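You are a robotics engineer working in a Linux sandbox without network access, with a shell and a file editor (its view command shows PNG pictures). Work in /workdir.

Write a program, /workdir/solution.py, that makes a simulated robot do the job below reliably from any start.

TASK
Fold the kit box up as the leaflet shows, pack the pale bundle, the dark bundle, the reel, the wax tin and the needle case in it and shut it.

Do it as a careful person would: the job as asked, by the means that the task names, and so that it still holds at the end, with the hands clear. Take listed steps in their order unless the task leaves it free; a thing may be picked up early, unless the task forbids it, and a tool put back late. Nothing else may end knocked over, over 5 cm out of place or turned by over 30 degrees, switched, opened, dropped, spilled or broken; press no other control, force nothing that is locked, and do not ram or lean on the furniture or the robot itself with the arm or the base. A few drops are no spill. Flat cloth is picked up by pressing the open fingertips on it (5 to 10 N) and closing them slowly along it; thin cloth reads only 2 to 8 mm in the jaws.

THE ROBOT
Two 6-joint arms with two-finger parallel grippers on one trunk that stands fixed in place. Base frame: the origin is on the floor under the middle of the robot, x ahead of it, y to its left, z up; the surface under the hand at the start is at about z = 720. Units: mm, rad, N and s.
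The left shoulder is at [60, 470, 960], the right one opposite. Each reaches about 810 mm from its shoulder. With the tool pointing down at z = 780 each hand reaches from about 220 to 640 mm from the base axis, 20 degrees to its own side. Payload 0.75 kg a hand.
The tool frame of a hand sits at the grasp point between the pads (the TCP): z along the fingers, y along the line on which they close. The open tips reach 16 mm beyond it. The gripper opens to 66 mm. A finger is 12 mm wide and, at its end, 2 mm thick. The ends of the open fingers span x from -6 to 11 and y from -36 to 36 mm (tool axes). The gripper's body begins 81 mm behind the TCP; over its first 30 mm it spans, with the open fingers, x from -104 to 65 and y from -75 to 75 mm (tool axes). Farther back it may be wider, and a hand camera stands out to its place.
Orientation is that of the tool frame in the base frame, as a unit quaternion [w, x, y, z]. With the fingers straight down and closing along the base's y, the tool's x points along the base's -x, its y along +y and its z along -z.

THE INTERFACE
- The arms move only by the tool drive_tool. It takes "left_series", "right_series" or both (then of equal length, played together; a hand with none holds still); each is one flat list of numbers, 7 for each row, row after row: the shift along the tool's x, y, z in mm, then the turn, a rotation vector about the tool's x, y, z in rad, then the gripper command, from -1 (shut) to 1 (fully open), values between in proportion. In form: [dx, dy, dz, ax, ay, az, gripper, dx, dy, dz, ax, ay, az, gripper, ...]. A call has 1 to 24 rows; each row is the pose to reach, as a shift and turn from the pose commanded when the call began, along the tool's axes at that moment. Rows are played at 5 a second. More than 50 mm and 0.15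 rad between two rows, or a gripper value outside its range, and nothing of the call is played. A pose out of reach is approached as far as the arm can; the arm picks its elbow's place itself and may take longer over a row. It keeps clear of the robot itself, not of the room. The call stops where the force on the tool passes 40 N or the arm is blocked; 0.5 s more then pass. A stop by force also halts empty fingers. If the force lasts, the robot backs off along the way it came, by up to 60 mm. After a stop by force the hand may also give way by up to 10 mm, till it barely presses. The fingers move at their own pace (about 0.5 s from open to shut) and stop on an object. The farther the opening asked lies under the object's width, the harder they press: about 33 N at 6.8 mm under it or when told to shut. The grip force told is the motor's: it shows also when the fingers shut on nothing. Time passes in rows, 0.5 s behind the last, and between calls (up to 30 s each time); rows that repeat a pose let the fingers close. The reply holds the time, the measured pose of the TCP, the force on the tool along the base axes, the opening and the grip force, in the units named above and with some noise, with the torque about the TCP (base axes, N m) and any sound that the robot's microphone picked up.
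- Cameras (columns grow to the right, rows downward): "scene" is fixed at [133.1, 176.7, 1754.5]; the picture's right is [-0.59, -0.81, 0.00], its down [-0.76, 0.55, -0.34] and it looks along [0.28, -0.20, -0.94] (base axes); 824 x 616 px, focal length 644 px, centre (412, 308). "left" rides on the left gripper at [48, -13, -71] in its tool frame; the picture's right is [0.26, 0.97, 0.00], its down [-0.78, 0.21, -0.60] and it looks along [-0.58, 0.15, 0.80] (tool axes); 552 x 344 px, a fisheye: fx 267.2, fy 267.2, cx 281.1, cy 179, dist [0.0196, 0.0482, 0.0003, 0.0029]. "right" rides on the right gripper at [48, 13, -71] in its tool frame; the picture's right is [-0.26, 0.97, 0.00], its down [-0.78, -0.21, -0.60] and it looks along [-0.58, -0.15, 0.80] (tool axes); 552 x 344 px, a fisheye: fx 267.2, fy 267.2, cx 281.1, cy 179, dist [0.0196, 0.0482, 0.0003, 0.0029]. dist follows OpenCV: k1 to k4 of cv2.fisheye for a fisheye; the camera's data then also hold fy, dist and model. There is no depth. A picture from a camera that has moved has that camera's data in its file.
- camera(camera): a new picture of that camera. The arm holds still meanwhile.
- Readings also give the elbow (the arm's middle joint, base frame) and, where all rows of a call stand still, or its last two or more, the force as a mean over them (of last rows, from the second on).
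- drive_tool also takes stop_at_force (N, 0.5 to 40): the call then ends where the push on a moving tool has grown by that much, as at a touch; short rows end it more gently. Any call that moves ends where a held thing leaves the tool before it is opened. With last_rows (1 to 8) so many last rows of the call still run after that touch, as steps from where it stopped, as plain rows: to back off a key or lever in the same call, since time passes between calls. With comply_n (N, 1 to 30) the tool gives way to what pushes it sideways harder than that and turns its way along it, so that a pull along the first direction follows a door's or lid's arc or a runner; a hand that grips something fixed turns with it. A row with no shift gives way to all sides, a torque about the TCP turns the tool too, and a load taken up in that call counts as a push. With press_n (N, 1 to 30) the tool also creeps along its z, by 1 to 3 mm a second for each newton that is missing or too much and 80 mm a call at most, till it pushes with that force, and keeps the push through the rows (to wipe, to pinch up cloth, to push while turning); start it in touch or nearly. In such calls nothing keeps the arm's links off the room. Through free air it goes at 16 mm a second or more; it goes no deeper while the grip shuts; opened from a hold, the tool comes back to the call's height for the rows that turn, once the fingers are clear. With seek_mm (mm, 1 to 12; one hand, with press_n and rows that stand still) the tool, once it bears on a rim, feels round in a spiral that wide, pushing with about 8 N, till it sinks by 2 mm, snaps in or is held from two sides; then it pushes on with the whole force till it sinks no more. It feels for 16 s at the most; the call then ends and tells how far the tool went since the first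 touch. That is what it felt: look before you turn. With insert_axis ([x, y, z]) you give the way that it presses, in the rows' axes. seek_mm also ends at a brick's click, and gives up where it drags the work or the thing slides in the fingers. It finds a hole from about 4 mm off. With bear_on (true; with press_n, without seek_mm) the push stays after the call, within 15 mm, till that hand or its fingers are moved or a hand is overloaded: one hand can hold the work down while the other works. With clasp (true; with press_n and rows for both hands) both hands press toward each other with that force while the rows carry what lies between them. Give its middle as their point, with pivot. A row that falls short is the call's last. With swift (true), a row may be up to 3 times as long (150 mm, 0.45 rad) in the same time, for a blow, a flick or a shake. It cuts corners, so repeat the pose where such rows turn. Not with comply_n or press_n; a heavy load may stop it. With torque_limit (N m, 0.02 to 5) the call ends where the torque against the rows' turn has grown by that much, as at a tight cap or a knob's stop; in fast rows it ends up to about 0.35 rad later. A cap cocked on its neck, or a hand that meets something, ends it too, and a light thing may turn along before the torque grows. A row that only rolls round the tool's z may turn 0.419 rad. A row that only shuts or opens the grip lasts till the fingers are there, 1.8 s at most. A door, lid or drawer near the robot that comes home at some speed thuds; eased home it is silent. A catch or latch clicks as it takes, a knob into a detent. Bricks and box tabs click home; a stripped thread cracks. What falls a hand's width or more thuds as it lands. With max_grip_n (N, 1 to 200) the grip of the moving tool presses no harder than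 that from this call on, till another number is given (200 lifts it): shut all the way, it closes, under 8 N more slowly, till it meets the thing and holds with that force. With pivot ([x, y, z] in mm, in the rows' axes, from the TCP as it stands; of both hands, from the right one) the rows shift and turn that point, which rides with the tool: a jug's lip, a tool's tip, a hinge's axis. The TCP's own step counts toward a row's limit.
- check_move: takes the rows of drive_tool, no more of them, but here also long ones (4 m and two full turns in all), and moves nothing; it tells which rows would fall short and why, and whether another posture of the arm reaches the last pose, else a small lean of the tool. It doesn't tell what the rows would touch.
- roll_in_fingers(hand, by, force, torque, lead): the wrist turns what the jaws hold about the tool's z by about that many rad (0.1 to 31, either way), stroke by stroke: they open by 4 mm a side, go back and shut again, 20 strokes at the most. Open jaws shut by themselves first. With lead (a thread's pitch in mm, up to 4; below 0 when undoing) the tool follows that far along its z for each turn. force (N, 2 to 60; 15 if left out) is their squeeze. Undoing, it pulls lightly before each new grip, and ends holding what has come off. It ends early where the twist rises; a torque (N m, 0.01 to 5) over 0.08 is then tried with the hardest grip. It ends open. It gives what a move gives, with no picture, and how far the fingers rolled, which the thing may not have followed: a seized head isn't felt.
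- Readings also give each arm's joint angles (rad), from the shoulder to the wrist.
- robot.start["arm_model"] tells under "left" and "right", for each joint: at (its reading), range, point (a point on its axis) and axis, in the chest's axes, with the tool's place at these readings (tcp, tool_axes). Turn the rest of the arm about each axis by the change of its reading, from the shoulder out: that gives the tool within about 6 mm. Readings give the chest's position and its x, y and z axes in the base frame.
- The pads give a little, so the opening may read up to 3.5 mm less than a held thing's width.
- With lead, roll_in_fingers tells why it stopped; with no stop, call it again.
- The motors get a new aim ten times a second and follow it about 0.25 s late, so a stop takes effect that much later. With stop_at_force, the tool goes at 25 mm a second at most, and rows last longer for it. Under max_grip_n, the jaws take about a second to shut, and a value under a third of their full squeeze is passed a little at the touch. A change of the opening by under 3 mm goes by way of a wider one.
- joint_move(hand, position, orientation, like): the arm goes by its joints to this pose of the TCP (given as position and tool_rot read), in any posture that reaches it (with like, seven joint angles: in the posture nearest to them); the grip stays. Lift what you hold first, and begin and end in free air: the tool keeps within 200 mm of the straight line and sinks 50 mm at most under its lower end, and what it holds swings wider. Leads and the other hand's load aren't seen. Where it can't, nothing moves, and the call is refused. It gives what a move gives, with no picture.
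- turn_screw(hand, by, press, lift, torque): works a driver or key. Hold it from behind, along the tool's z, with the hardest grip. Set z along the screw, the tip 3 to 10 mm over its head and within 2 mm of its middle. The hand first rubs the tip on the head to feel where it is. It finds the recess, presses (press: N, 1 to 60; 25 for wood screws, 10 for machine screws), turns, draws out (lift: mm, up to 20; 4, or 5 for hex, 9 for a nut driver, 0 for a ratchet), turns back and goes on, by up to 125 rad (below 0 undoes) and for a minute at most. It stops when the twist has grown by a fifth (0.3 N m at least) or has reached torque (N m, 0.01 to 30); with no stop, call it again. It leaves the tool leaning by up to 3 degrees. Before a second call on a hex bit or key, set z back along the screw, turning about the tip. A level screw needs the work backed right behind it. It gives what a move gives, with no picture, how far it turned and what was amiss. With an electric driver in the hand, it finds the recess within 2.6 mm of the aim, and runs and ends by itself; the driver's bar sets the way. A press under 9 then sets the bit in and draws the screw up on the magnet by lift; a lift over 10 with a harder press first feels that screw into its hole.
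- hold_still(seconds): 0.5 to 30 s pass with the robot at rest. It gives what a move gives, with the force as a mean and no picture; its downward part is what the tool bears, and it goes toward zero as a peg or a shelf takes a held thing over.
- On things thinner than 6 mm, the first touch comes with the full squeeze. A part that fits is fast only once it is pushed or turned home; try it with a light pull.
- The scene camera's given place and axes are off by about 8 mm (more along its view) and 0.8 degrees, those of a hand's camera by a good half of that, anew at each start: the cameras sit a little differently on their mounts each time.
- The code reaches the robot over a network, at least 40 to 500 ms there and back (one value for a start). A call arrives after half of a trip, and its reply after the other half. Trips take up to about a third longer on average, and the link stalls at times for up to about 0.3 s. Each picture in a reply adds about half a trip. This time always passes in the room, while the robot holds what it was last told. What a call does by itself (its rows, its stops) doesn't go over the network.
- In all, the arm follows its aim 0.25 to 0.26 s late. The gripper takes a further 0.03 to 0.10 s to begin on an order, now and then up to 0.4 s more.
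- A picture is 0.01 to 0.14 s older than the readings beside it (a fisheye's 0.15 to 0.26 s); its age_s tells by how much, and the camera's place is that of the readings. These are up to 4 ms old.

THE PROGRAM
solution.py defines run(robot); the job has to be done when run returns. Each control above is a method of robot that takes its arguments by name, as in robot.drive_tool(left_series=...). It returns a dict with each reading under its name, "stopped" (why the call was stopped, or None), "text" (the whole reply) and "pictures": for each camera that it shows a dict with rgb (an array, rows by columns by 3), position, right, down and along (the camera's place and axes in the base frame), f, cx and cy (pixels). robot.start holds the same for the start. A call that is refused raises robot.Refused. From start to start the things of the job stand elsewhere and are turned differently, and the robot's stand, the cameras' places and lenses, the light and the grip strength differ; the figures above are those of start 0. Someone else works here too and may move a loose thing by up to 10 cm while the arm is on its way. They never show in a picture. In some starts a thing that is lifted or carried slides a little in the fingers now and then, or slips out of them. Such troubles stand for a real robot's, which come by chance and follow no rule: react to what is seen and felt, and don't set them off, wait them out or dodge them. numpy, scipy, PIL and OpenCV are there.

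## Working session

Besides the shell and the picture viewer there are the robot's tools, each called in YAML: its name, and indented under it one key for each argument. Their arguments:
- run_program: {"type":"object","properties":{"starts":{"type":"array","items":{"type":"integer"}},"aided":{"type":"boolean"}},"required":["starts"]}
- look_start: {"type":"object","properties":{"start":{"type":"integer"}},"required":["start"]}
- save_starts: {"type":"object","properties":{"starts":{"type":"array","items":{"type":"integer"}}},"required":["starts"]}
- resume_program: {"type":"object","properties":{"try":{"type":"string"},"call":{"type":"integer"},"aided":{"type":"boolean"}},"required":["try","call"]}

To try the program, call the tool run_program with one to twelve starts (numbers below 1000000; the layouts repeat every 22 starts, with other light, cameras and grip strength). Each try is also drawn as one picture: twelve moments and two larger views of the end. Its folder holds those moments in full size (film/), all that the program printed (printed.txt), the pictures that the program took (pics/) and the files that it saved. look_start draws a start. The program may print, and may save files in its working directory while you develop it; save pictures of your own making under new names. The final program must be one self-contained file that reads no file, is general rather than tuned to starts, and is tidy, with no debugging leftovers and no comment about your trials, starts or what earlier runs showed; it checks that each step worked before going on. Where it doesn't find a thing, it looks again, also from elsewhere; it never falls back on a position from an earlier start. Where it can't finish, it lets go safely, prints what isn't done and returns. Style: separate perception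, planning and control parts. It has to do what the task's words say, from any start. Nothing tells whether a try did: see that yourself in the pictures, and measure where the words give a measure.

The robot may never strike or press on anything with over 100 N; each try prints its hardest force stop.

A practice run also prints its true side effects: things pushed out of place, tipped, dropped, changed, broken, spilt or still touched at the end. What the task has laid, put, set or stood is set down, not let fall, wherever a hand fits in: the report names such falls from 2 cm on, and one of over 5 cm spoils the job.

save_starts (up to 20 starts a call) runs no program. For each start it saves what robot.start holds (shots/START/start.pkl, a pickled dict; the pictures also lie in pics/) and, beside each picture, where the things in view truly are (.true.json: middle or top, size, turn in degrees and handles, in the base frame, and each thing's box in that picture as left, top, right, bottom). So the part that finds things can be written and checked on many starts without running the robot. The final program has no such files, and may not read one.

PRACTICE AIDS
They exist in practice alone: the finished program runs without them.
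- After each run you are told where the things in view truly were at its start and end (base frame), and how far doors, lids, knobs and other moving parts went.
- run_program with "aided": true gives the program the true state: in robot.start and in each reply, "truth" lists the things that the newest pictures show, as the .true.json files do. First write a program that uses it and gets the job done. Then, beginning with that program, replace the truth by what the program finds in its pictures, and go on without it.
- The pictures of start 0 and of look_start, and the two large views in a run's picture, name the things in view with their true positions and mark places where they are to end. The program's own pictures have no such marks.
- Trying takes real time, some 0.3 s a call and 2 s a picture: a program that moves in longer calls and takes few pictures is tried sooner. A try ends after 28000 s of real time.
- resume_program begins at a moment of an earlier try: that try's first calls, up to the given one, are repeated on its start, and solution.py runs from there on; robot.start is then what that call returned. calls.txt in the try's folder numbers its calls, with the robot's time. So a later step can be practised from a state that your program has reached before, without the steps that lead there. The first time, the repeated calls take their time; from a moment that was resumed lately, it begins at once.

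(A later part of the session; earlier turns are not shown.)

View /workdir/runs/004_start6/film.png

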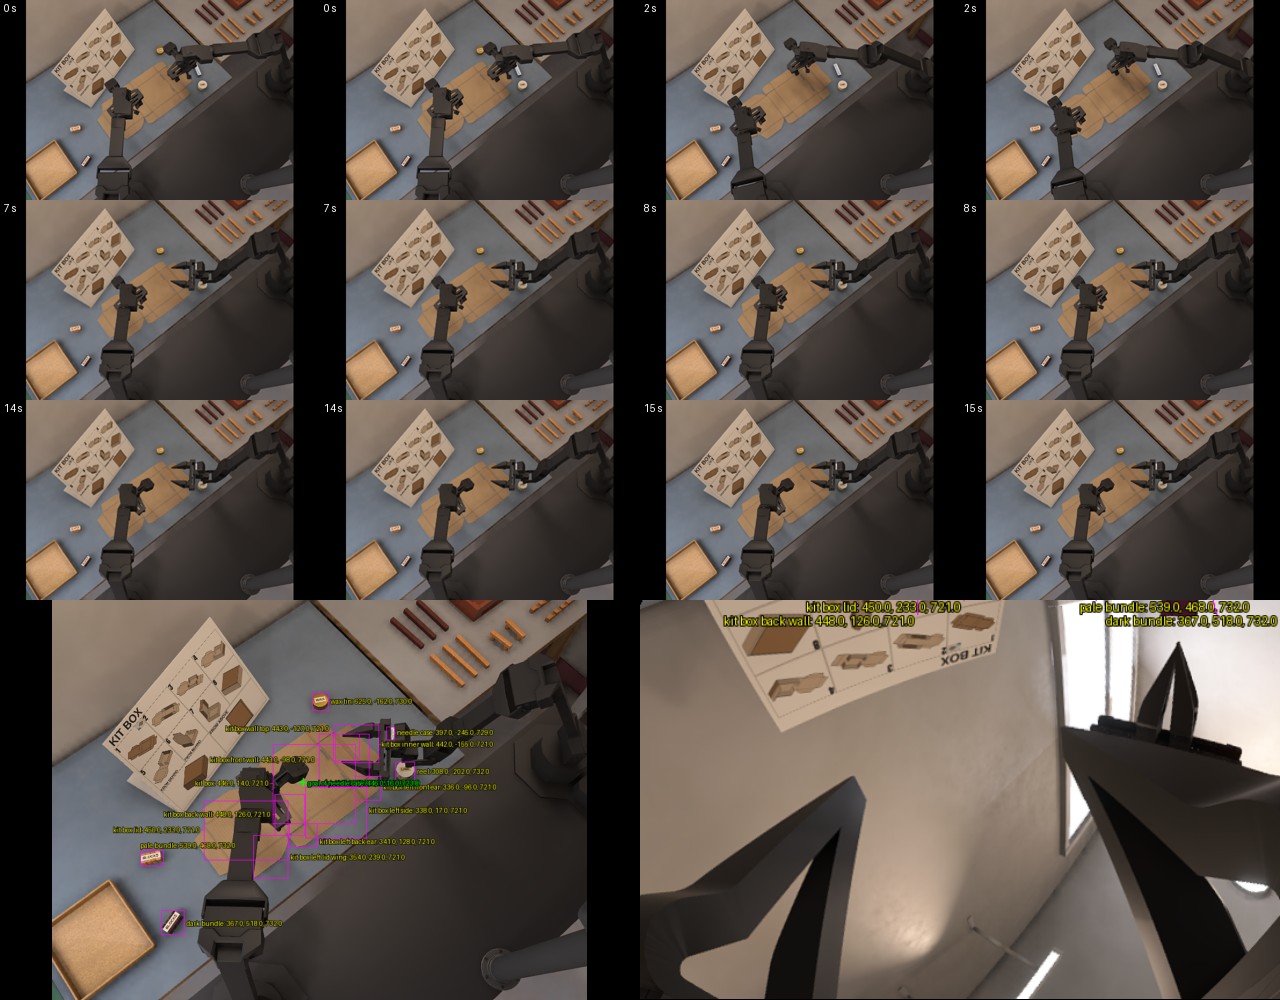

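```bash
cd /workdir && python3 -c "
import cv2,numpy as np
p='runs/004_start6/pics/'
ims=[cv2.resize(cv2.imread(p+n+'.png'),None,fx=1.5,fy=1.5,interpolation=cv2.INTER_CUBIC) for n in ['004_right','007_right','008_left','011_right','014_right','015_left']]
cv2.imwrite('tmp/a.png',np.vstack([np.hstack(ims[i*2:i*2+2]) for i in range(3)]))
"
```

```text
(no output)
```

View /workdir/tmp/a.png

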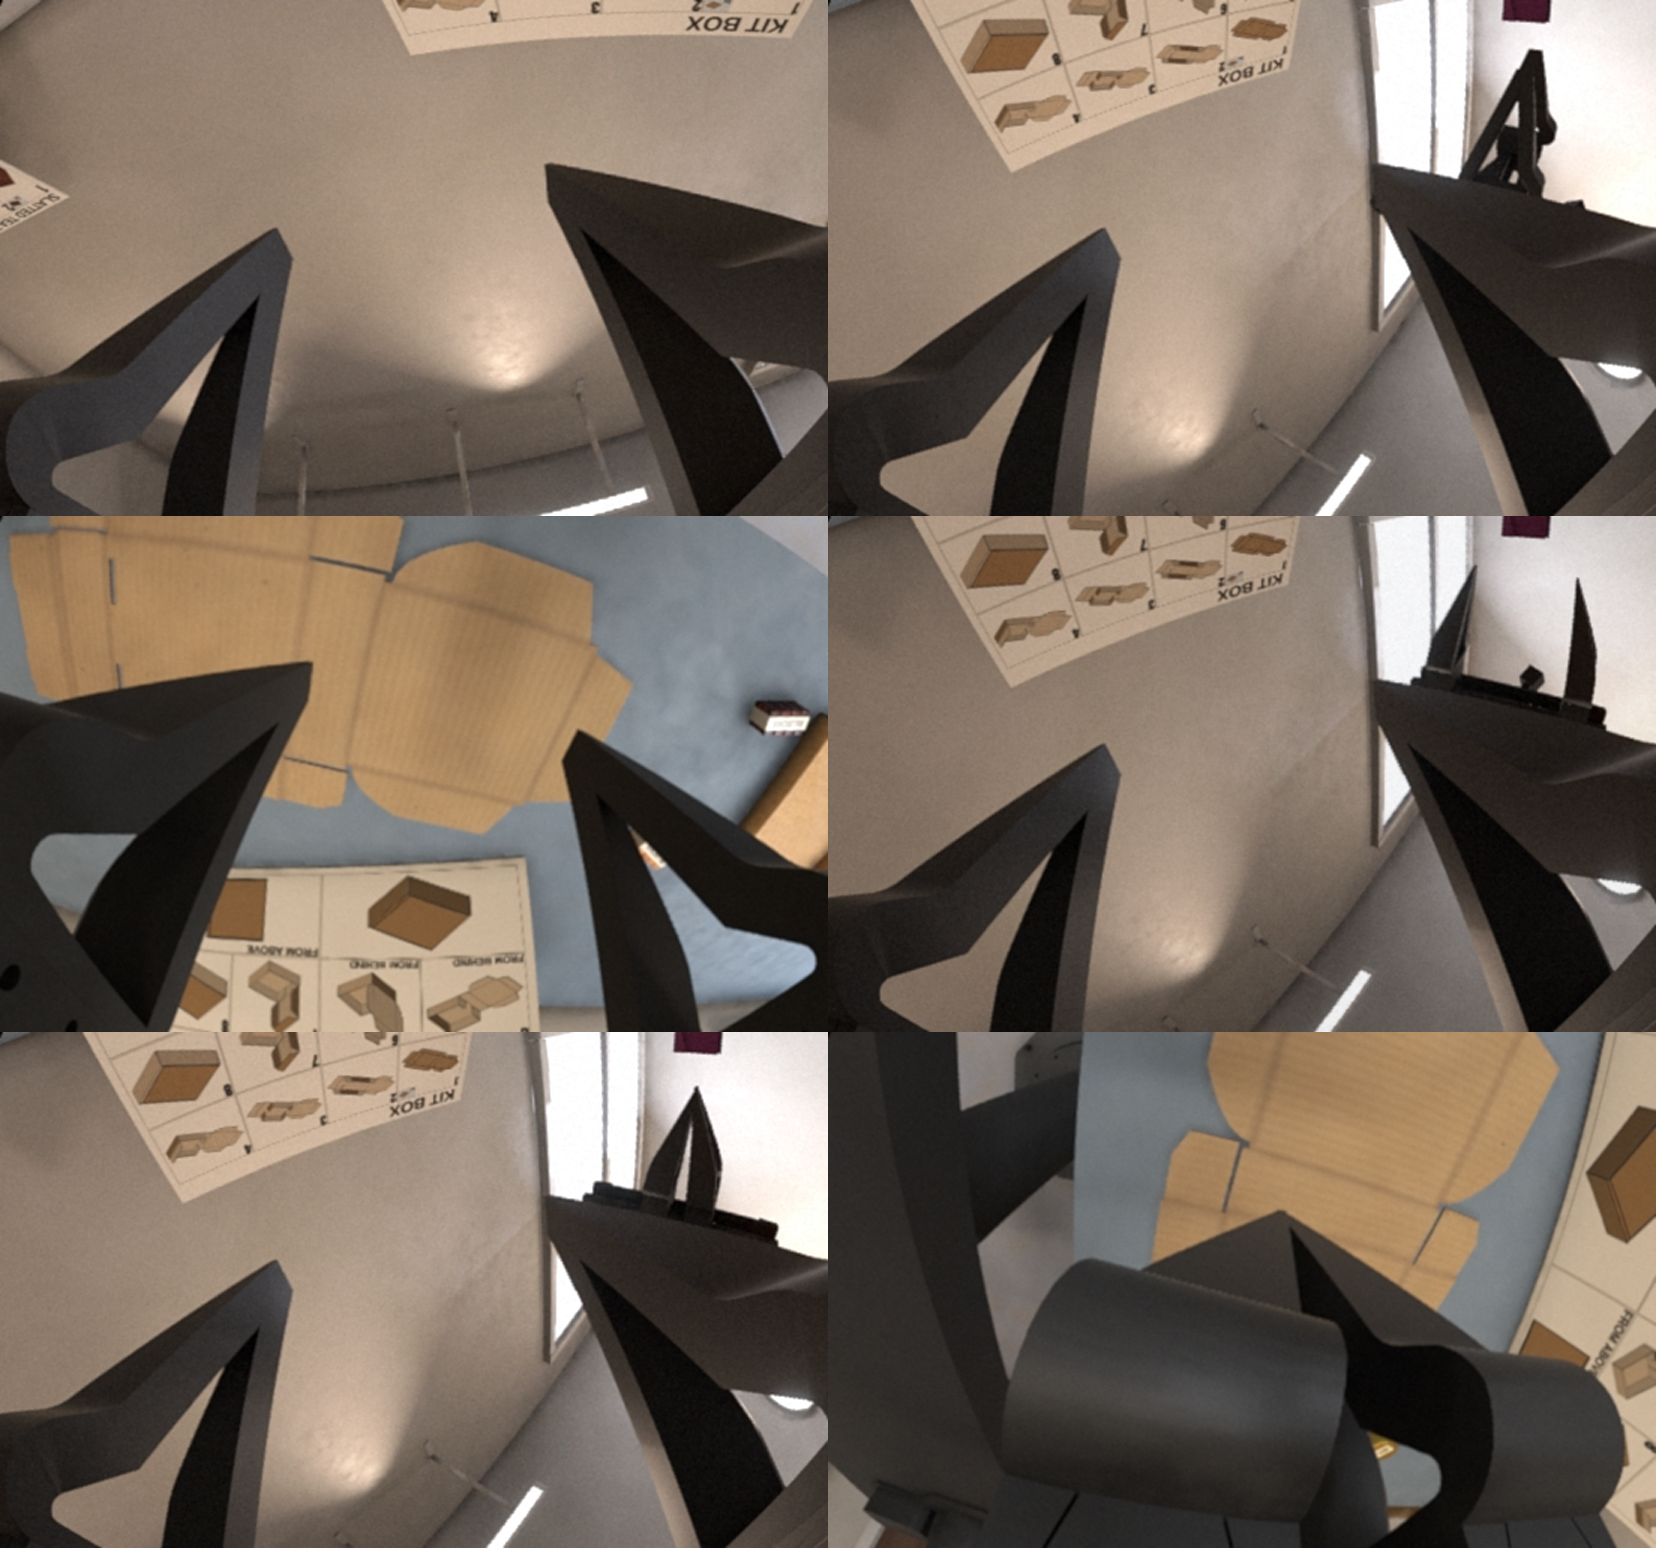

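```bash
cd /workdir && cat > dev/lib0.py <<'E'
import numpy as np, cv2, time, pickle, json
from scipy.spatial.transform import Rotation as Rot
np.set_printoptions(precision=1,suppress=True,linewidth=200)
H=('left','right')
def V(*a): return np.array(a,float)
def q2R(q): return Rot.from_quat([q[1],q[2],q[3],q[0]]).as_matrix()
def rot(ax,deg): return Rot.from_rotvec(np.radians(deg)*np.array(ax,float)/np.linalg.norm(ax)).as_matrix()
def frame(z,y):
    z=np.array(z,float);z/=np.linalg.norm(z);y=np.array(y,float);y-=z*(y@z);y/=np.linalg.norm(y)
    return np.stack([np.cross(y,z),y,z],1)
def ik(h,p,R):
    s=1 if h=='left' else -1
    w=p-199.7*R[:,2]-V(60,470*s,960)
    hd=np.arctan2(w[1],w[0]);r=np.hypot(w[0],w[1]);d=np.linalg.norm(w)
    a,b=305.8,300.
    c=np.clip((a*a+d*d-b*b)/(2*a*d),-1,1)
    up=np.arctan2(r,w[2])-np.arccos(c)
    q2=up-0.196
    e=np.arccos(np.clip((d*d-a*a-b*b)/(2*a*b),-1,1));q4=e+0.196
    F=rot([0,0,1],np.degrees(hd))@rot([0,1,0],np.degrees(q2+q4-np.pi/2))
    M=F.T@R@np.array([[0,0,-1],[0,1,0],[1,0,0.]]) if 0 else F.T@np.stack([R[:,2],R[:,1],-R[:,0]],1)
    q6=np.arccos(np.clip(M[0,0],-1,1));q5=np.arctan2(M[1,0],-M[2,0]);q7=np.arctan2(M[0,1],M[0,2])
    return d,np.array([-s*hd,q2,q4,-s*q5,q6,s*q7])
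LOG=open('log.txt','w')
def log(*a):
    print(*a,file=LOG);LOG.flush()
class Arms:
    def __init__(s,robot):
        s.r=robot;s.last=robot.start;s.p={};s.R={}
        for h in H: s.sync(h)
        s.g={h:(robot.start[h+'_grip_width']/33-1 if robot.start[h+'_grip_width']>1 else -1) for h in H}
        s.g={h:float(np.clip(v,-1,1)) for h,v in s.g.items()}
        s.T={}
    def pos(s,h): return np.array(s.last[h+'_position'],float)
    def ori(s,h): return q2R(s.last[h+'_tool_rot'])
    def force(s,h): return np.array(s.last.get(h+'_mean force',s.last[h+'_ft_force']),float)
    def sync(s,h): s.p[h]=s.pos(h);s.R[h]=s.ori(h)
    def go(s,step=40,astep=.13,hold=0,**kw):
        "each hand: (p,R,g) or list of them (same count)"
        tg={h:kw.pop(h) for h in H if h in kw}
        tg={h:(v if isinstance(v,list) else [v]) for h,v in tg.items()}
        cur={h:(s.p[h],s.R[h],s.g[h]) for h in tg};rows={h:[] for h in tg}
        for i in range(len(next(iter(tg.values())))):
            n=1;nx={}
            for h in tg:
                p,R,g=tg[h][i];p=cur[h][0] if p is None else p;R=cur[h][1] if R is None else R;g=cur[h][2] if g is None else g
                nx[h]=(p,R,g)
                n=max(n,int(np.ceil(np.linalg.norm(p-cur[h][0])/step-1e-6)),int(np.ceil(Rot.from_matrix(cur[h][1].T@R).magnitude()/astep-1e-6)))
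            for h in tg:
                p,R,g=nx[h];p0,R0,g0=cur[h];rv=Rot.from_matrix(R0.T@R).as_rotvec()
                rows[h]+=[(p0+(p-p0)*t,R0@Rot.from_rotvec(rv*t).as_matrix(),g0+(g-g0)*t) for t in np.arange(1,n+1)/n]
            cur=nx
        for h in tg: rows[h]+=[rows[h][-1]]*hold
        for k in range(0,len(next(iter(rows.values()))),24):
            a={}
            for h in tg:
                out=[]
                for pp,RR,g in rows[h][k:k+24]:
                    out+=list(s.R[h].T@(pp-s.p[h]))+list(Rot.from_matrix(s.R[h].T@RR).as_rotvec())+[np.clip(g,-1,1)]
                a[h+'_series']=[float(v) for v in out];s.p[h],s.R[h],s.g[h]=pp,RR,g
            s.last=r=s.r.drive_tool(**a,**kw)
            odd=[l for l in r['text'].split('\n') if not l.startswith(('time','left_','right_','chest','left joints','right joints'))]
            if odd: log('   !!',odd)
            if r['stopped'] or any('out of reach' in l or 'short' in l for l in odd):
                for h in tg: s.sync(h)
                break
        return s.last
    def show(s,h,tag='',B=None):
        p=s.pos(h);e=Rot.from_matrix(s.ori(h)@s.R[h].T).as_rotvec(degrees=True)
        log(tag,h[0],'t',s.last['time'],'p',p if B is None else B[1].T@(p-B[0]),'err',p-s.p[h],e,'F',s.force(h),'w',s.last[h+'_grip_width'])
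    def truth(s,tag='',cams=('scene',)):
        for c in cams: r=s.r.camera(camera=c)
        T={t['name']:t for t in r.get('truth',[])};s.T.update(T)
        b=T.get('kit box')
        log('##',tag,(b['centre'],b['yaw'],b['tilt']) if b else None,{n[8:]:t['now'] for n,t in T.items() if 'now' in t and abs(t['now'])>.4})
        return T
    def box(s):
        b=s.T['kit box'];return V(b['centre'][0],b['centre'][1],720),rot([0,0,1],b['yaw'])
def tcp(tip,R,g=-1,f=0):
    "TCP for a fingertip (f=+1/-1: inner face of that finger) at tip"
    return tip-R@V(2,f*33*(g+1)/2,16)
E
cat > dev/e2.py <<'E'
def run(robot):
    A=Arms(robot);A.T={t['name']:t for t in robot.start['truth']}
    A.truth('start');B=C,Q=A.box()
    W=lambda *p:C+Q@V(*p)
    RL=Q@frame([0.2,-.65,-.75],[1,0,0]);RR=Q@frame([0.26,.6,-.75],[-1,0,0])
    RR=Q@rot([0,1,0],-15)@frame([0,.6,-.75],[-1,0,0])
    for h,R,p in(('left',RL,W(0,45,3)),('right',RR,W(-140,-50,0))): log(h,ik(h,tcp(p,R),R))
    A.go(left=(tcp(W(0,45,120),RL),RL,-1),right=(tcp(W(-145,-50,120),RR,1,1),RR,1))
    A.go(left=(tcp(W(0,45,25),RL),RL,-1),right=(tcp(W(-145,-50,25),RR,1,1),RR,1),hold=2)
    A.show('left','',B);A.show('right','',B);A.truth('above',('left','right','scene'))
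    for z in range(21,-16,-3):
        A.go(left=(tcp(W(0,45,z),RL),RL,-1),right=(tcp(W(-145,-50,max(z,-6)),RR,1,1),RR,1),hold=2)
        A.show('left',z,B);A.show('right',z,B)
    A.truth('down',('left','right','scene'))
    for x in range(-141,-120,3):
        A.go(right=(tcp(W(x,-50,-4),RR,1,1),RR,1),hold=2);A.show('right',x,B)
    A.truth('in',('right','scene'))
    for a in [0,5,10,15,20,30,45,60,75,90]:
        r=43;A.go(right=(tcp(W(-81.5-r*np.cos(np.radians(a)),-50,r*np.sin(np.radians(a))),RR,1,1),RR,1),hold=2);A.show('right',a,B)
        A.truth(a)
E
cat dev/lib0.py dev/e2.py > solution.py; python3 -c "
exec(open('dev/lib0.py').read().replace(\"open('log.txt','w')\",'None'))
np.set_printoptions(precision=3)
print(ik('left',V(339,98.5,1007.8),q2R([-0.004, 0.001, 1.0, 0.007])))
print(ik('right',V(407.4, -75.2, 922.2),q2R([0.67, -0.273, 0.639, 0.261])))
print(ik('right',V(466.0, -37.6, 931.2),q2R([0.737, -0.002, 0.676, 0.0])))
C=V(423,-22,720);Q=rot([0,0,1],-12);W=lambda *p:C+Q@V(*p)
RL=Q@frame([0.2,-.65,-.75],[1,0,0]);RR=Q@rot([0,1,0],-15)@frame([0,.6,-.75],[-1,0,0])
for h,R,p in(('left',RL,W(0,45,3)),('right',RR,W(-140,-50,0))): print(h,ik(h,tcp(p,R),R),R)
"
```

```text
(np.float64(529.2213048936045), array([ 0.928,  0.385,  1.213, -0.002,  1.56 , -0.926]))
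(np.float64(330.2076558157438), array([ 0.894,  0.531,  2.185, -3.013,  1.182, -3.056]))
(np.float64(481.0873594636863), array([ 1.124,  0.825,  1.502, -1.953,  1.312, -2.394]))
left (np.float64(477.3530551252369), array([0.704, 0.879, 1.523, 1.27 , 0.516, 2.082])) [[ 0.157  0.986  0.06 ]
 [ 0.739 -0.077 -0.669]
 [-0.655  0.149 -0.741]]
right (np.float64(348.0004579053337), array([ 1.13 ,  0.65 ,  2.114, -2.982,  0.341, -2.647])) [[-0.004 -0.945  0.328]
 [-0.797  0.201  0.569]
 [-0.603 -0.259 -0.754]]
```

```bash
cd /workdir && sed -i 's/-s\*q5,q6,s\*q7/-s*q5,q6,-s*q7/' dev/lib0.py && python3 - <<'E'
s=open('/workdir/dev/e2.py').read()
s=s.replace("RR=Q@rot([0,1,0],-15)@frame([0,.6,-.75],[-1,0,0])","RR=Q@rot([0,1,0],-12)@frame([0,.1,-1],[-1,0,0])").replace("W(0,45,","W(20,55,").replace("frame([0.2,-.65,-.75],[1,0,0])","frame([0.2,-.55,-.8],[1,0,0])")
open('/workdir/dev/e2.py','w').write(s)
E
cat dev/lib0.py dev/e2.py > solution.py
```

```text
(no output)
```

run_program:
  starts: [15]
  aided: true

```text
start 15: the program ran to its end; ended at 46 s after 51 calls; force stops 0; side effects: kit box is still touched; picture: runs/005_start15/film.png
truly, at the start (base frame, mm): kit box middle [423.0, -22.0, 721.0], turned -12.0 degrees; pale bundle middle [467.0, 399.0, 732.0], turned -169.0 degrees; kit box inside top [423.0, -20.0, 723.0], turned -12.0 degrees; dark bundle middle [532.0, 443.0, 732.0], turned -21.0 degrees; reel middle [463.0, -301.0, 732.0], turned -7.0 degrees; wax tin middle [310.0, -220.0, 730.0], turned 170.0 degrees; needle case middle [333.0, -311.0, 729.0], turned -82.0 degrees; kit box wall top middle [393.0, -160.0, 721.0], turned to -0.0 degrees (shut 90.0, open 0.0); kit box inner wall middle [388.0, -188.0, 721.0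], turned to -0.0 degrees (shut 90.0, open 0.0); kit box front wall middle [399.0, -132.0, 721.0], turned to -0.0 degrees (shut 90.0, open 0.0); kit box left front ear middle [295.0, -110.0, 721.0], turned to -0.0 degrees (shut 90.0, open 0.0); kit box right front ear middle [504.0, -154.0, 721.0], turned to -0.0 degrees (shut 90.0, open 0.0); kit box left lid wing middle [374.0, 216.0, 721.0], turned to 0.0 degrees (shut 90.0, open 0.0); kit box left back ear middle [341.0, 110.0, 721.0], turned to 0.0 degrees (shut 90.0, open 0.0); kit box lid middle [468.0, 192.0, 721.0], turned to 0.0 degrees (shut 90.0, open 0.0); kit box back wall middle [446.0, 88.0, 721.0], turned to -0.0 degrees (shut 90.0, open 0.0)
truly, at the end (base frame, mm): kit box middle [431.0, -32.0, 721.0], turned -12.0 degrees; pale bundle middle [467.0, 399.0, 732.0], turned -169.0 degrees; kit box inside top [431.0, -30.0, 723.0], turned -12.0 degrees; dark bundle middle [532.0, 443.0, 732.0], turned -21.0 degrees; reel middle [463.0, -301.0, 732.0], turned -7.0 degrees; wax tin middle [309.0, -226.0, 730.0], turned 167.0 degrees; needle case middle [333.0, -311.0, 729.0], turned -82.0 degrees; kit box back wall middle [454.0, 78.0, 721.0], turned to 0.1 degrees (shut 90.0, open 0.0); kit box left side middle [326.0, -9.0, 722.0], turned to 0.1 degrees (shut 90.0, open 0.0); kit box left front ear middle [303.0, -119.0, 722.0], turned to -0.0 degrees (shut 90.0, open 0.0); kit box front wall middle [408.0, -141.0, 722.0], turned to 0.3 degrees (shut 90.0, open 0.0); kit box right side middle [536.0, -54.0, 721.0], turned to 0.1 degrees (shut 90.0, open 0.0); kit box right back ear middle [559.0, 55.0, 722.0], turned to 0.1 degrees (shut 90.0, open 0.0); kit box wall top middle [402.0, -170.0,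 722.0], turned to 0.0 degrees (shut 90.0, open 0.0); kit box left back ear middle [350.0, 100.0, 722.0], turned to 0.1 degrees (shut 90.0, open 0.0); kit box inner wall middle [396.0, -197.0, 722.0], turned to 0.0 degrees (shut 90.0, open 0.0)
truly, parts that move: kit box wall top turns from 90 (shut) to 0 (open) degrees: -0 at the start, -0 to -0 on the way, 0 at the end; kit box inner wall turns from 90 (shut) to 0 (open) degrees: -0 at the start, -0 to -0 on the way, 0 at the end; kit box front wall turns from 90 (shut) to 0 (open) degrees: -0 at the start, -0 to 0.3 on the way, 0.3 at the end; kit box left front ear turns from 90 (shut) to 0 (open) degrees: -0 at the start, -0 to -0 on the way, -0 at the end; kit box right front ear turns from 90 (shut) to 0 (open) degrees: -0 at the start, -0 to -0 on the way, -0 at the end; kit box left lid wing turns from 90 (shut) to 0 (open) degrees: 0 at the start, 0 to 0 on the way, 0 at the end; kit box left back ear turns from 90 (shut) to 0 (open) degrees: 0 at the start, 0 to 0.1 on the way, 0.1 at the end; kit box lid turns from 90 (shut) to 0 (open) degrees: 0 at the start, -0.1 to 0 on the way, -0.1 at the end
```

```bash
cd /workdir && ls runs/005_start15 runs/005_start15/pics | grep -v json | tr '\n' ' '; cat runs/005_start15/log.txt
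```

```text
runs/005_start15: calls.txt film film.png log.txt pics printed.txt solution.py  runs/005_start15/pics: 000_left.png 000_right.png 000_scene.png 001_scene.png 005_left.png 006_right.png 007_scene.png 023_left.png 024_right.png 025_scene.png 034_right.png 035_scene.png 037_scene.png 039_scene.png 041_scene.png 043_scene.png 045_scene.png 047_scene.png 049_scene.png 051_scene.png 053_scene.png 055_scene.png ## start ([423.0, -22.0, 721.0], -12.0, 0) {}
left (np.float64(496.1838332284852), array([ 0.7,  0.9,  1.4,  0.9,  0.5, -1.8]))
right (np.float64(451.8656295328704), array([ 1.2,  0.7,  1.7, -0.3,  0.7,  0.1]))
 l t 5.3 p [18.6 61.8 42.9] err [ 1.7 -0.8  3.9] [0.4 0.1 0. ] F [-7.5  6.7  4. ] w 0.0
 r t 5.3 p [-115.2  -46.7   52.1] err [1.4 2.7 4.5] [ 0.2 -0.6 -0.1] F [0.6 1.4 2.9] w 66.1
## above ([423.0, -22.0, 721.0], -12.0, 0) {}
21 l t 7.1 p [19.1 61.1 39.6] err [ 2.1 -1.6  4.6] [ 0.1  0.  -0.1] F [-4.8  4.4  4.1] w 0.0
21 r t 7.1 p [-115.4  -47.3   47.6] err [1.1 2.1 4. ] [ 0.  -0.4  0. ] F [-0.6 -1.1  3.5] w 66.1
18 l t 8.3 p [18.8 60.9 36.9] err [ 1.8 -1.7  4.9] [-0.1 -0.2 -0.1] F [-2.8  3.   4. ] w 0.0
18 r t 8.3 p [-115.3  -47.1   45.3] err [1.2 2.3 4.7] [ 0.1 -0.5  0. ] F [0.1 0.1 3.9] w 66.1
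15 l t 9.6 p [18.5 61.3 33.5] err [ 1.5 -1.3  4.5] [ 0.  -0.1 -0.1] F [-3.7  3.5  4.3] w 0.0
15 r t 9.6 p [-115.3  -47.2   42.7] err [1.2 2.2 5.1] [ 0.  -0.4  0. ] F [-0.5 -0.4  3.1] w 66.1
12 l t 10.8 p [18.4 61.4 30.9] err [ 1.5 -1.2  4.9] [ 0.  -0.1 -0.1] F [-3.2  3.1  4.4] w 0.0
12 r t 10.8 p [-115.5  -47.9   38.5] err [0.9 1.6 3.9] [-0.1 -0.5  0.1] F [-1.5 -2.8  3.6] w 66.1
9 l t 12.0 p [18.  61.5 27.7] err [ 1.1 -1.   4.7] [ 0.1 -0.1 -0. ] F [-3.8  3.4  4.4] w 0.0
9 r t 12.0 p [-115.2  -46.6   36.9] err [1.4 2.8 5.3] [ 0.2 -0.5  0.2] F [0.3 0.5 3.8] w 66.1
6 l t 13.3 p [17.6 61.8 24.6] err [ 0.8 -0.6  4.6] [ 0.   0.1 -0.1] F [-6.7  6.7  7.3] w 0.0
6 r t 13.3 p [-115.4  -47.4   33.7] err [1.1 2.  5.1] [ 0.  -0.4  0.2] F [-1.  -1.   3.8] w 66.1
3 l t 14.5 p [18.8 60.9 24.5] err [ 1.8 -1.7  7.5] [-0.1 -0.1 -0.1] F [-7.8  7.5  9.3] w 0.0
3 r t 14.5 p [-115.5  -47.8   30.3] err [0.9 1.7 4.7] [-0.1 -0.5  0.2] F [-1.2 -2.3  3.6] w 66.1
0 l t 15.7 p [19.5 60.3 24.3] err [ 2.3 -2.5 10.3] [-0.4 -0.3 -0. ] F [-8.1  8.  11.7] w 0.0
0 r t 15.7 p [-115.6  -48.4   26.8] err [0.7 1.1 4.2] [-0.2 -0.3  0.3] F [-2.2 -3.6  3.8] w 66.1
-3 l t 16.9 p [21.4 59.1 24.2] err [ 3.9 -4.  13.2] [-0.7 -0.5 -0. ] F [-8.9  8.4 13.7] w 0.0
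-3 r t 16.9 p [-115.6  -48.7   24.7] err [0.6 0.8 5.1] [-0.3 -0.5  0.2] F [-3.4 -6.6  6.8] w 66.1
-6 l t 18.2 p [22.6 58.6 24.1] err [ 5.  -4.8 16.1] [-1.  -0.6 -0. ] F [-9.1  9.  16.1] w 0.0
-6 r t 18.2 p [-115.5  -48.6   24.6] err [0.7 0.9 8. ] [-0.3 -0.5  0.4] F [-5.5 -9.6 12.7] w 66.1
-9 l t 19.4 p [23.5 58.1 24.1] err [ 5.8 -5.5 19.1] [-1.1 -0.7 -0. ] F [-9.   9.1 17.5] w 0.0
-9 r t 19.4 p [-115.5  -48.5   24.6] err [0.7 1.  8. ] [-0.2 -0.4  0.6] F [-5.3 -9.8 13.1] w 66.1
-12 l t 20.6 p [24.4 57.2 23.9] err [ 6.5 -6.5 21.9] [-1.3 -0.9 -0. ] F [-9.3  9.2 19.9] w 0.0
-12 r t 20.6 p [-115.6  -48.4   24.6] err [0.7 1.1 8. ] [-0.2 -0.4  0.7] F [-5.6 -9.3 12.9] w 66.1
-15 l t 21.9 p [26.3 56.2 23.9] err [ 8.1 -7.9 24.9] [-1.7 -1.2  0. ] F [-10.1  10.   23.1] w 0.0
-15 r t 21.9 p [-115.5  -48.4   24.6] err [0.8 1.1 8. ] [-0.2 -0.4  0.7] F [-4.1 -6.7 13.2] w 66.1
## down ([430.0, -31.0, 721.0], -12.0, 0) {}
-141 r t 23.7 p [-115.6  -48.3   24.6] err [-3.2  2.   6. ] [-0.3 -0.5  1. ] F [ -6.8 -10.8  10.4] w 66.1
-138 r t 24.9 p [-115.3  -48.    24.7] err [-5.8  2.8  6.1] [-0.4 -0.3  1.5] F [ -8.1 -12.3  11. ] w 66.1
-135 r t 26.2 p [-115.3  -47.7   24.6] err [-8.6  3.8  6. ] [-0.5 -0.3  1.8] F [ -9.8 -12.9  12.3] w 66.1
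-132 r t 27.4 p [-115.3  -47.7   24.6] err [-11.6   4.4   6. ] [-0.5 -0.3  1.9] F [ -9.7 -11.   10.5] w 66.1
-129 r t 28.6 p [-113.4  -46.4   24.5] err [-12.4   5.9   5.9] [-0.4 -0.2  1.8] F [ -9.9 -10.   10.2] w 66.1
-126 r t 29.9 p [-112.9  -46.1   24.3] err [-14.7   6.7   5.7] [-0.5 -0.2  2.4] F [-11.7 -12.4  12.2] w 66.1
-123 r t 31.1 p [-109.1  -44.8   24.8] err [-13.7   7.9   6.2] [-0.2 -0.1  1.9] F [-9.9 -9.5  9.3] w 66.1
## in ([430.0, -31.0, 721.0], -12.0, 0) {}
0 r t 32.7 p [-96.4 -48.7  24.5] err [-0.6  1.   1.9] [-0.2 -0.2  0.3] F [-2.6 -3.2  2.8] w 66.1
## 0 ([431.0, -31.0, 721.0], -12.0, 0) {}
5 r t 34.1 p [-96.4 -49.7  24.6] err [-1.   0.1 -1.8] [-0.5 -0.2  0.2] F [-1.3 -0.8 -1. ] w 66.1
## 5 ([431.0, -31.0, 721.0], -12.0, 0) {}
10 r t 35.6 p [-96.5 -51.   24.5] err [-1.8 -1.  -5.6] [-0.9 -0.1  0.3] F [ 0.6  2.9 -4.1] w 66.1
## 10 ([431.0, -31.0, 721.0], -12.0, 0) {}
15 r t 37.0 p [-96.4 -52.3  24.4] err [-2.8 -2.1 -9.4] [-1.2  0.1  0.2] F [ 1.9  5.  -6.3] w 66.1
## 15 ([431.0, -31.0, 721.0], -12.0, 0) {}
20 r t 38.5 p [-94.7 -53.4  27.1] err [ -2.4  -3.4 -10.2] [-1.4  0.2  0.2] F [ 1.8  4.5 -7. ] w 66.1
## 20 ([431.0, -31.0, 721.0], -12.0, 0) {}
30 r t 39.9 p [-91.1 -54.4  33.7] err [ -2.2  -4.5 -10.4] [-1.4  0.2  0.2] F [ 1.4  3.3 -6.8] w 66.1
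## 30 ([431.0, -31.0, 721.0], -12.0, 0) {}
45 r t 41.4 p [-83.8 -56.1  41.4] err [ -2.1  -6.2 -11.6] [-1.6  0.3  0.1] F [ 0.1  0.2 -6.4] w 66.1
## 45 ([431.0, -31.0, 721.0], -12.0, 0) {}
60 r t 42.8 p [-75.3 -56.2  47.5] err [ -2.5  -6.2 -12.4] [-1.6  0.5  0.1] F [-0.   0.3 -6.6] w 66.1
## 60 ([431.0, -31.0, 721.0], -12.0, 0) {}
75 r t 44.2 p [-64.7 -56.5  52.6] err [ -2.4  -6.5 -11.6] [-1.6  0.5  0.1] F [ 0.   0.5 -6.3] w 66.1
## 75 ([431.0, -32.0, 721.0], -12.0, 0) {}
90 r t 45.7 p [-53.2 -54.5  58. ] err [-1.7 -4.6 -7.6] [-1.1  0.3  0. ] F [-1.6 -2.4 -3.5] w 66.1
## 90 ([431.0, -32.0, 721.0], -12.0, 0) {}
```

```bash
cd /workdir && cat > dev/tile.py <<'E'
import sys,cv2,numpy as np,glob,json,os
# tile.py run cols names...   (scene pictures are cropped round --c x,y)
a=sys.argv[1:];c=(400,0);half=260;S=1.0
while a[0].startswith('--'):
    k,v=a[0],a[1];a=a[2:]
    if k=='--c': c=tuple(map(float,v.split(',')))
    if k=='--h': half=float(v)
    if k=='--s': S=float(v)
run=glob.glob(f'/workdir/runs/{int(a[0]):03d}_*')[0];cols=int(a[1]);ims=[]
fs=[]
for n in a[2:]:
    if n in('scene','left','right'): fs+=sorted(glob.glob(f'{run}/pics/*_{n}.png'))[1:]
    elif n=='all': fs+=sorted(glob.glob(f'{run}/pics/*.png'))[3:]
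    elif '-' in n:
        lo,hi=map(int,n.split('-'));fs+=[f for f in sorted(glob.glob(f'{run}/pics/*.png')) if lo<=int(os.path.basename(f)[:3])<=hi]
    elif n.isdigit(): fs+=sorted(glob.glob(f'{run}/pics/{int(n):03d}_*.png'))
    else: fs+=sorted(glob.glob(f'{run}/{n}'))
for f in fs:
    im=cv2.imread(f)
    if f.endswith('scene.png'):
        p=json.load(open(f[:-3]+'json'))
        u,v=np.meshgrid(np.linspace(half,-half,int(552*S)),np.linspace(half,-half,int(344*S))*344/552)
        d=np.stack([c[0]+v,c[1]+u,0*u+740],-1)-p['position']
        m=np.stack([p['cx']+p['f']*(d@p['right'])/(d@p['along']),p['cy']+p['f']*(d@p['down'])/(d@p['along'])],-1).astype(np.float32)
        im=cv2.convertScaleAbs(cv2.remap(im,m[...,0],m[...,1],cv2.INTER_CUBIC),alpha=1.5)
    else: im=cv2.resize(im,(int(552*S),int(344*S)),interpolation=cv2.INTER_AREA if S<1 else cv2.INTER_CUBIC)
    cv2.putText(im,os.path.basename(f)[:-4],(4,14),0,.5,(0,255,255));ims.append(im)
while len(ims)%cols: ims.append(0*ims[0])
cv2.imwrite('/workdir/tmp/a.png',np.vstack([np.hstack(ims[i:i+cols]) for i in range(0,len(ims),cols)]))
E
python3 dev/tile.py 5 3 5 6 7 23 24 25 34 35 55
```

```text
(no output)
```

View /workdir/tmp/a.png

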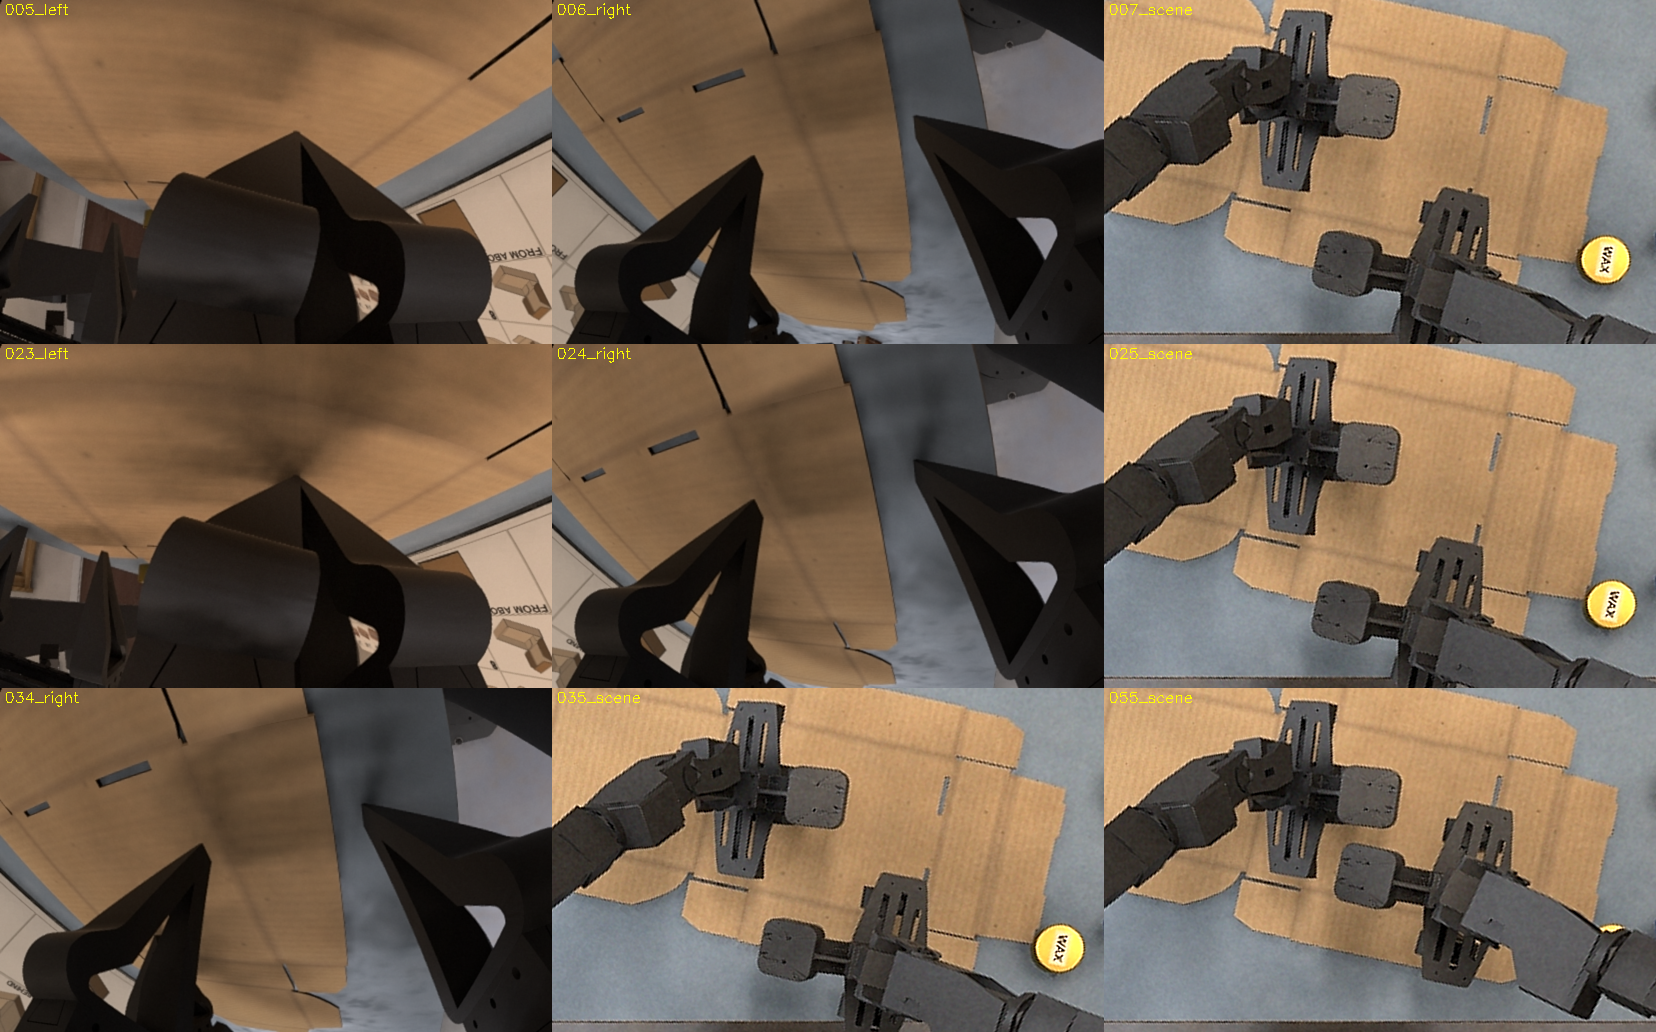

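```bash
cd /workdir && cat > dev/e3.py <<'E'
def run(robot):
    A=Arms(robot);A.T={t['name']:t for t in robot.start['truth']}
    rng=np.random.default_rng(int(robot.start['left_position'][0]*10));rec=[]
    park={'left':(V(330,400,980),frame([0,0,-1],[0,1,0]),1),'right':(V(330,-400,980),frame([0,0,-1],[0,1,0]),1)}
    A.go(**park,hold=1);A.truth('start');B=C,Q=A.box();T0=dict(A.T)
    for h in H:
        s=1 if h=='left' else -1;n=0
        while n<26:
            tip=C+Q@V(rng.uniform(-120,120),s*rng.uniform(-60,190),rng.uniform(40,170))
            if tip[0]>540 or tip[0]<280: continue
            R=rot([1,0,0],rng.uniform(-35,35))@rot([0,1,0],rng.uniform(-35,35))@rot([0,0,1],rng.uniform(-140,140))@frame([0,0,-1],[0,1,0])
            p=tcp(tip,R);ok=True
            rv=Rot.from_matrix(A.R[h].T@R).as_rotvec();ql=None
            for t in np.linspace(0,1,12):
                Rt=A.R[h]@Rot.from_rotvec(rv*t).as_matrix();pt=A.p[h]+(p-A.p[h])*t
                d,q=ik(h,pt,Rt)
                if d>585 or q[4]<.35 or q[4]>2 or abs(q[3])>1.6 or abs(q[5])>2.8 or (ql is not None and np.abs(q-ql).max()>.8): ok=False
                ql=q
                if (pt-Rt[:,2]*110)[0]<270 and t>.3: ok=False
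            look=R@V(-.35,0,.93);cp=p+R@V(48,0,-71);hit=Q.T@(cp+look*(720-cp[2])/look[2]-C)
            if not ok or abs(hit[0])>90 or not -130<hit[1]<260: continue
            n+=1
            A.go(**{h:(p,R,1)},hold=2)
            r=robot.camera(camera=h);pic=r['pictures'][h]
            rec.append(dict(h=h,cp=p,cR=R,last={k:v for k,v in A.last.items() if k not in('truth','pictures')},pic=pic))
        A.go(**{h:(V(330,300*s,980),park[h][1],1)});A.go(**{h:park[h]})
    sc=robot.camera(camera='scene')
    pickle.dump(dict(rec=rec,T=T0,scene=sc['pictures']['scene'],model=robot.start['arm_model']),open('rec.pkl','wb'))
E
cat dev/lib0.py dev/e3.py > solution.py
```

```text
(no output)
```

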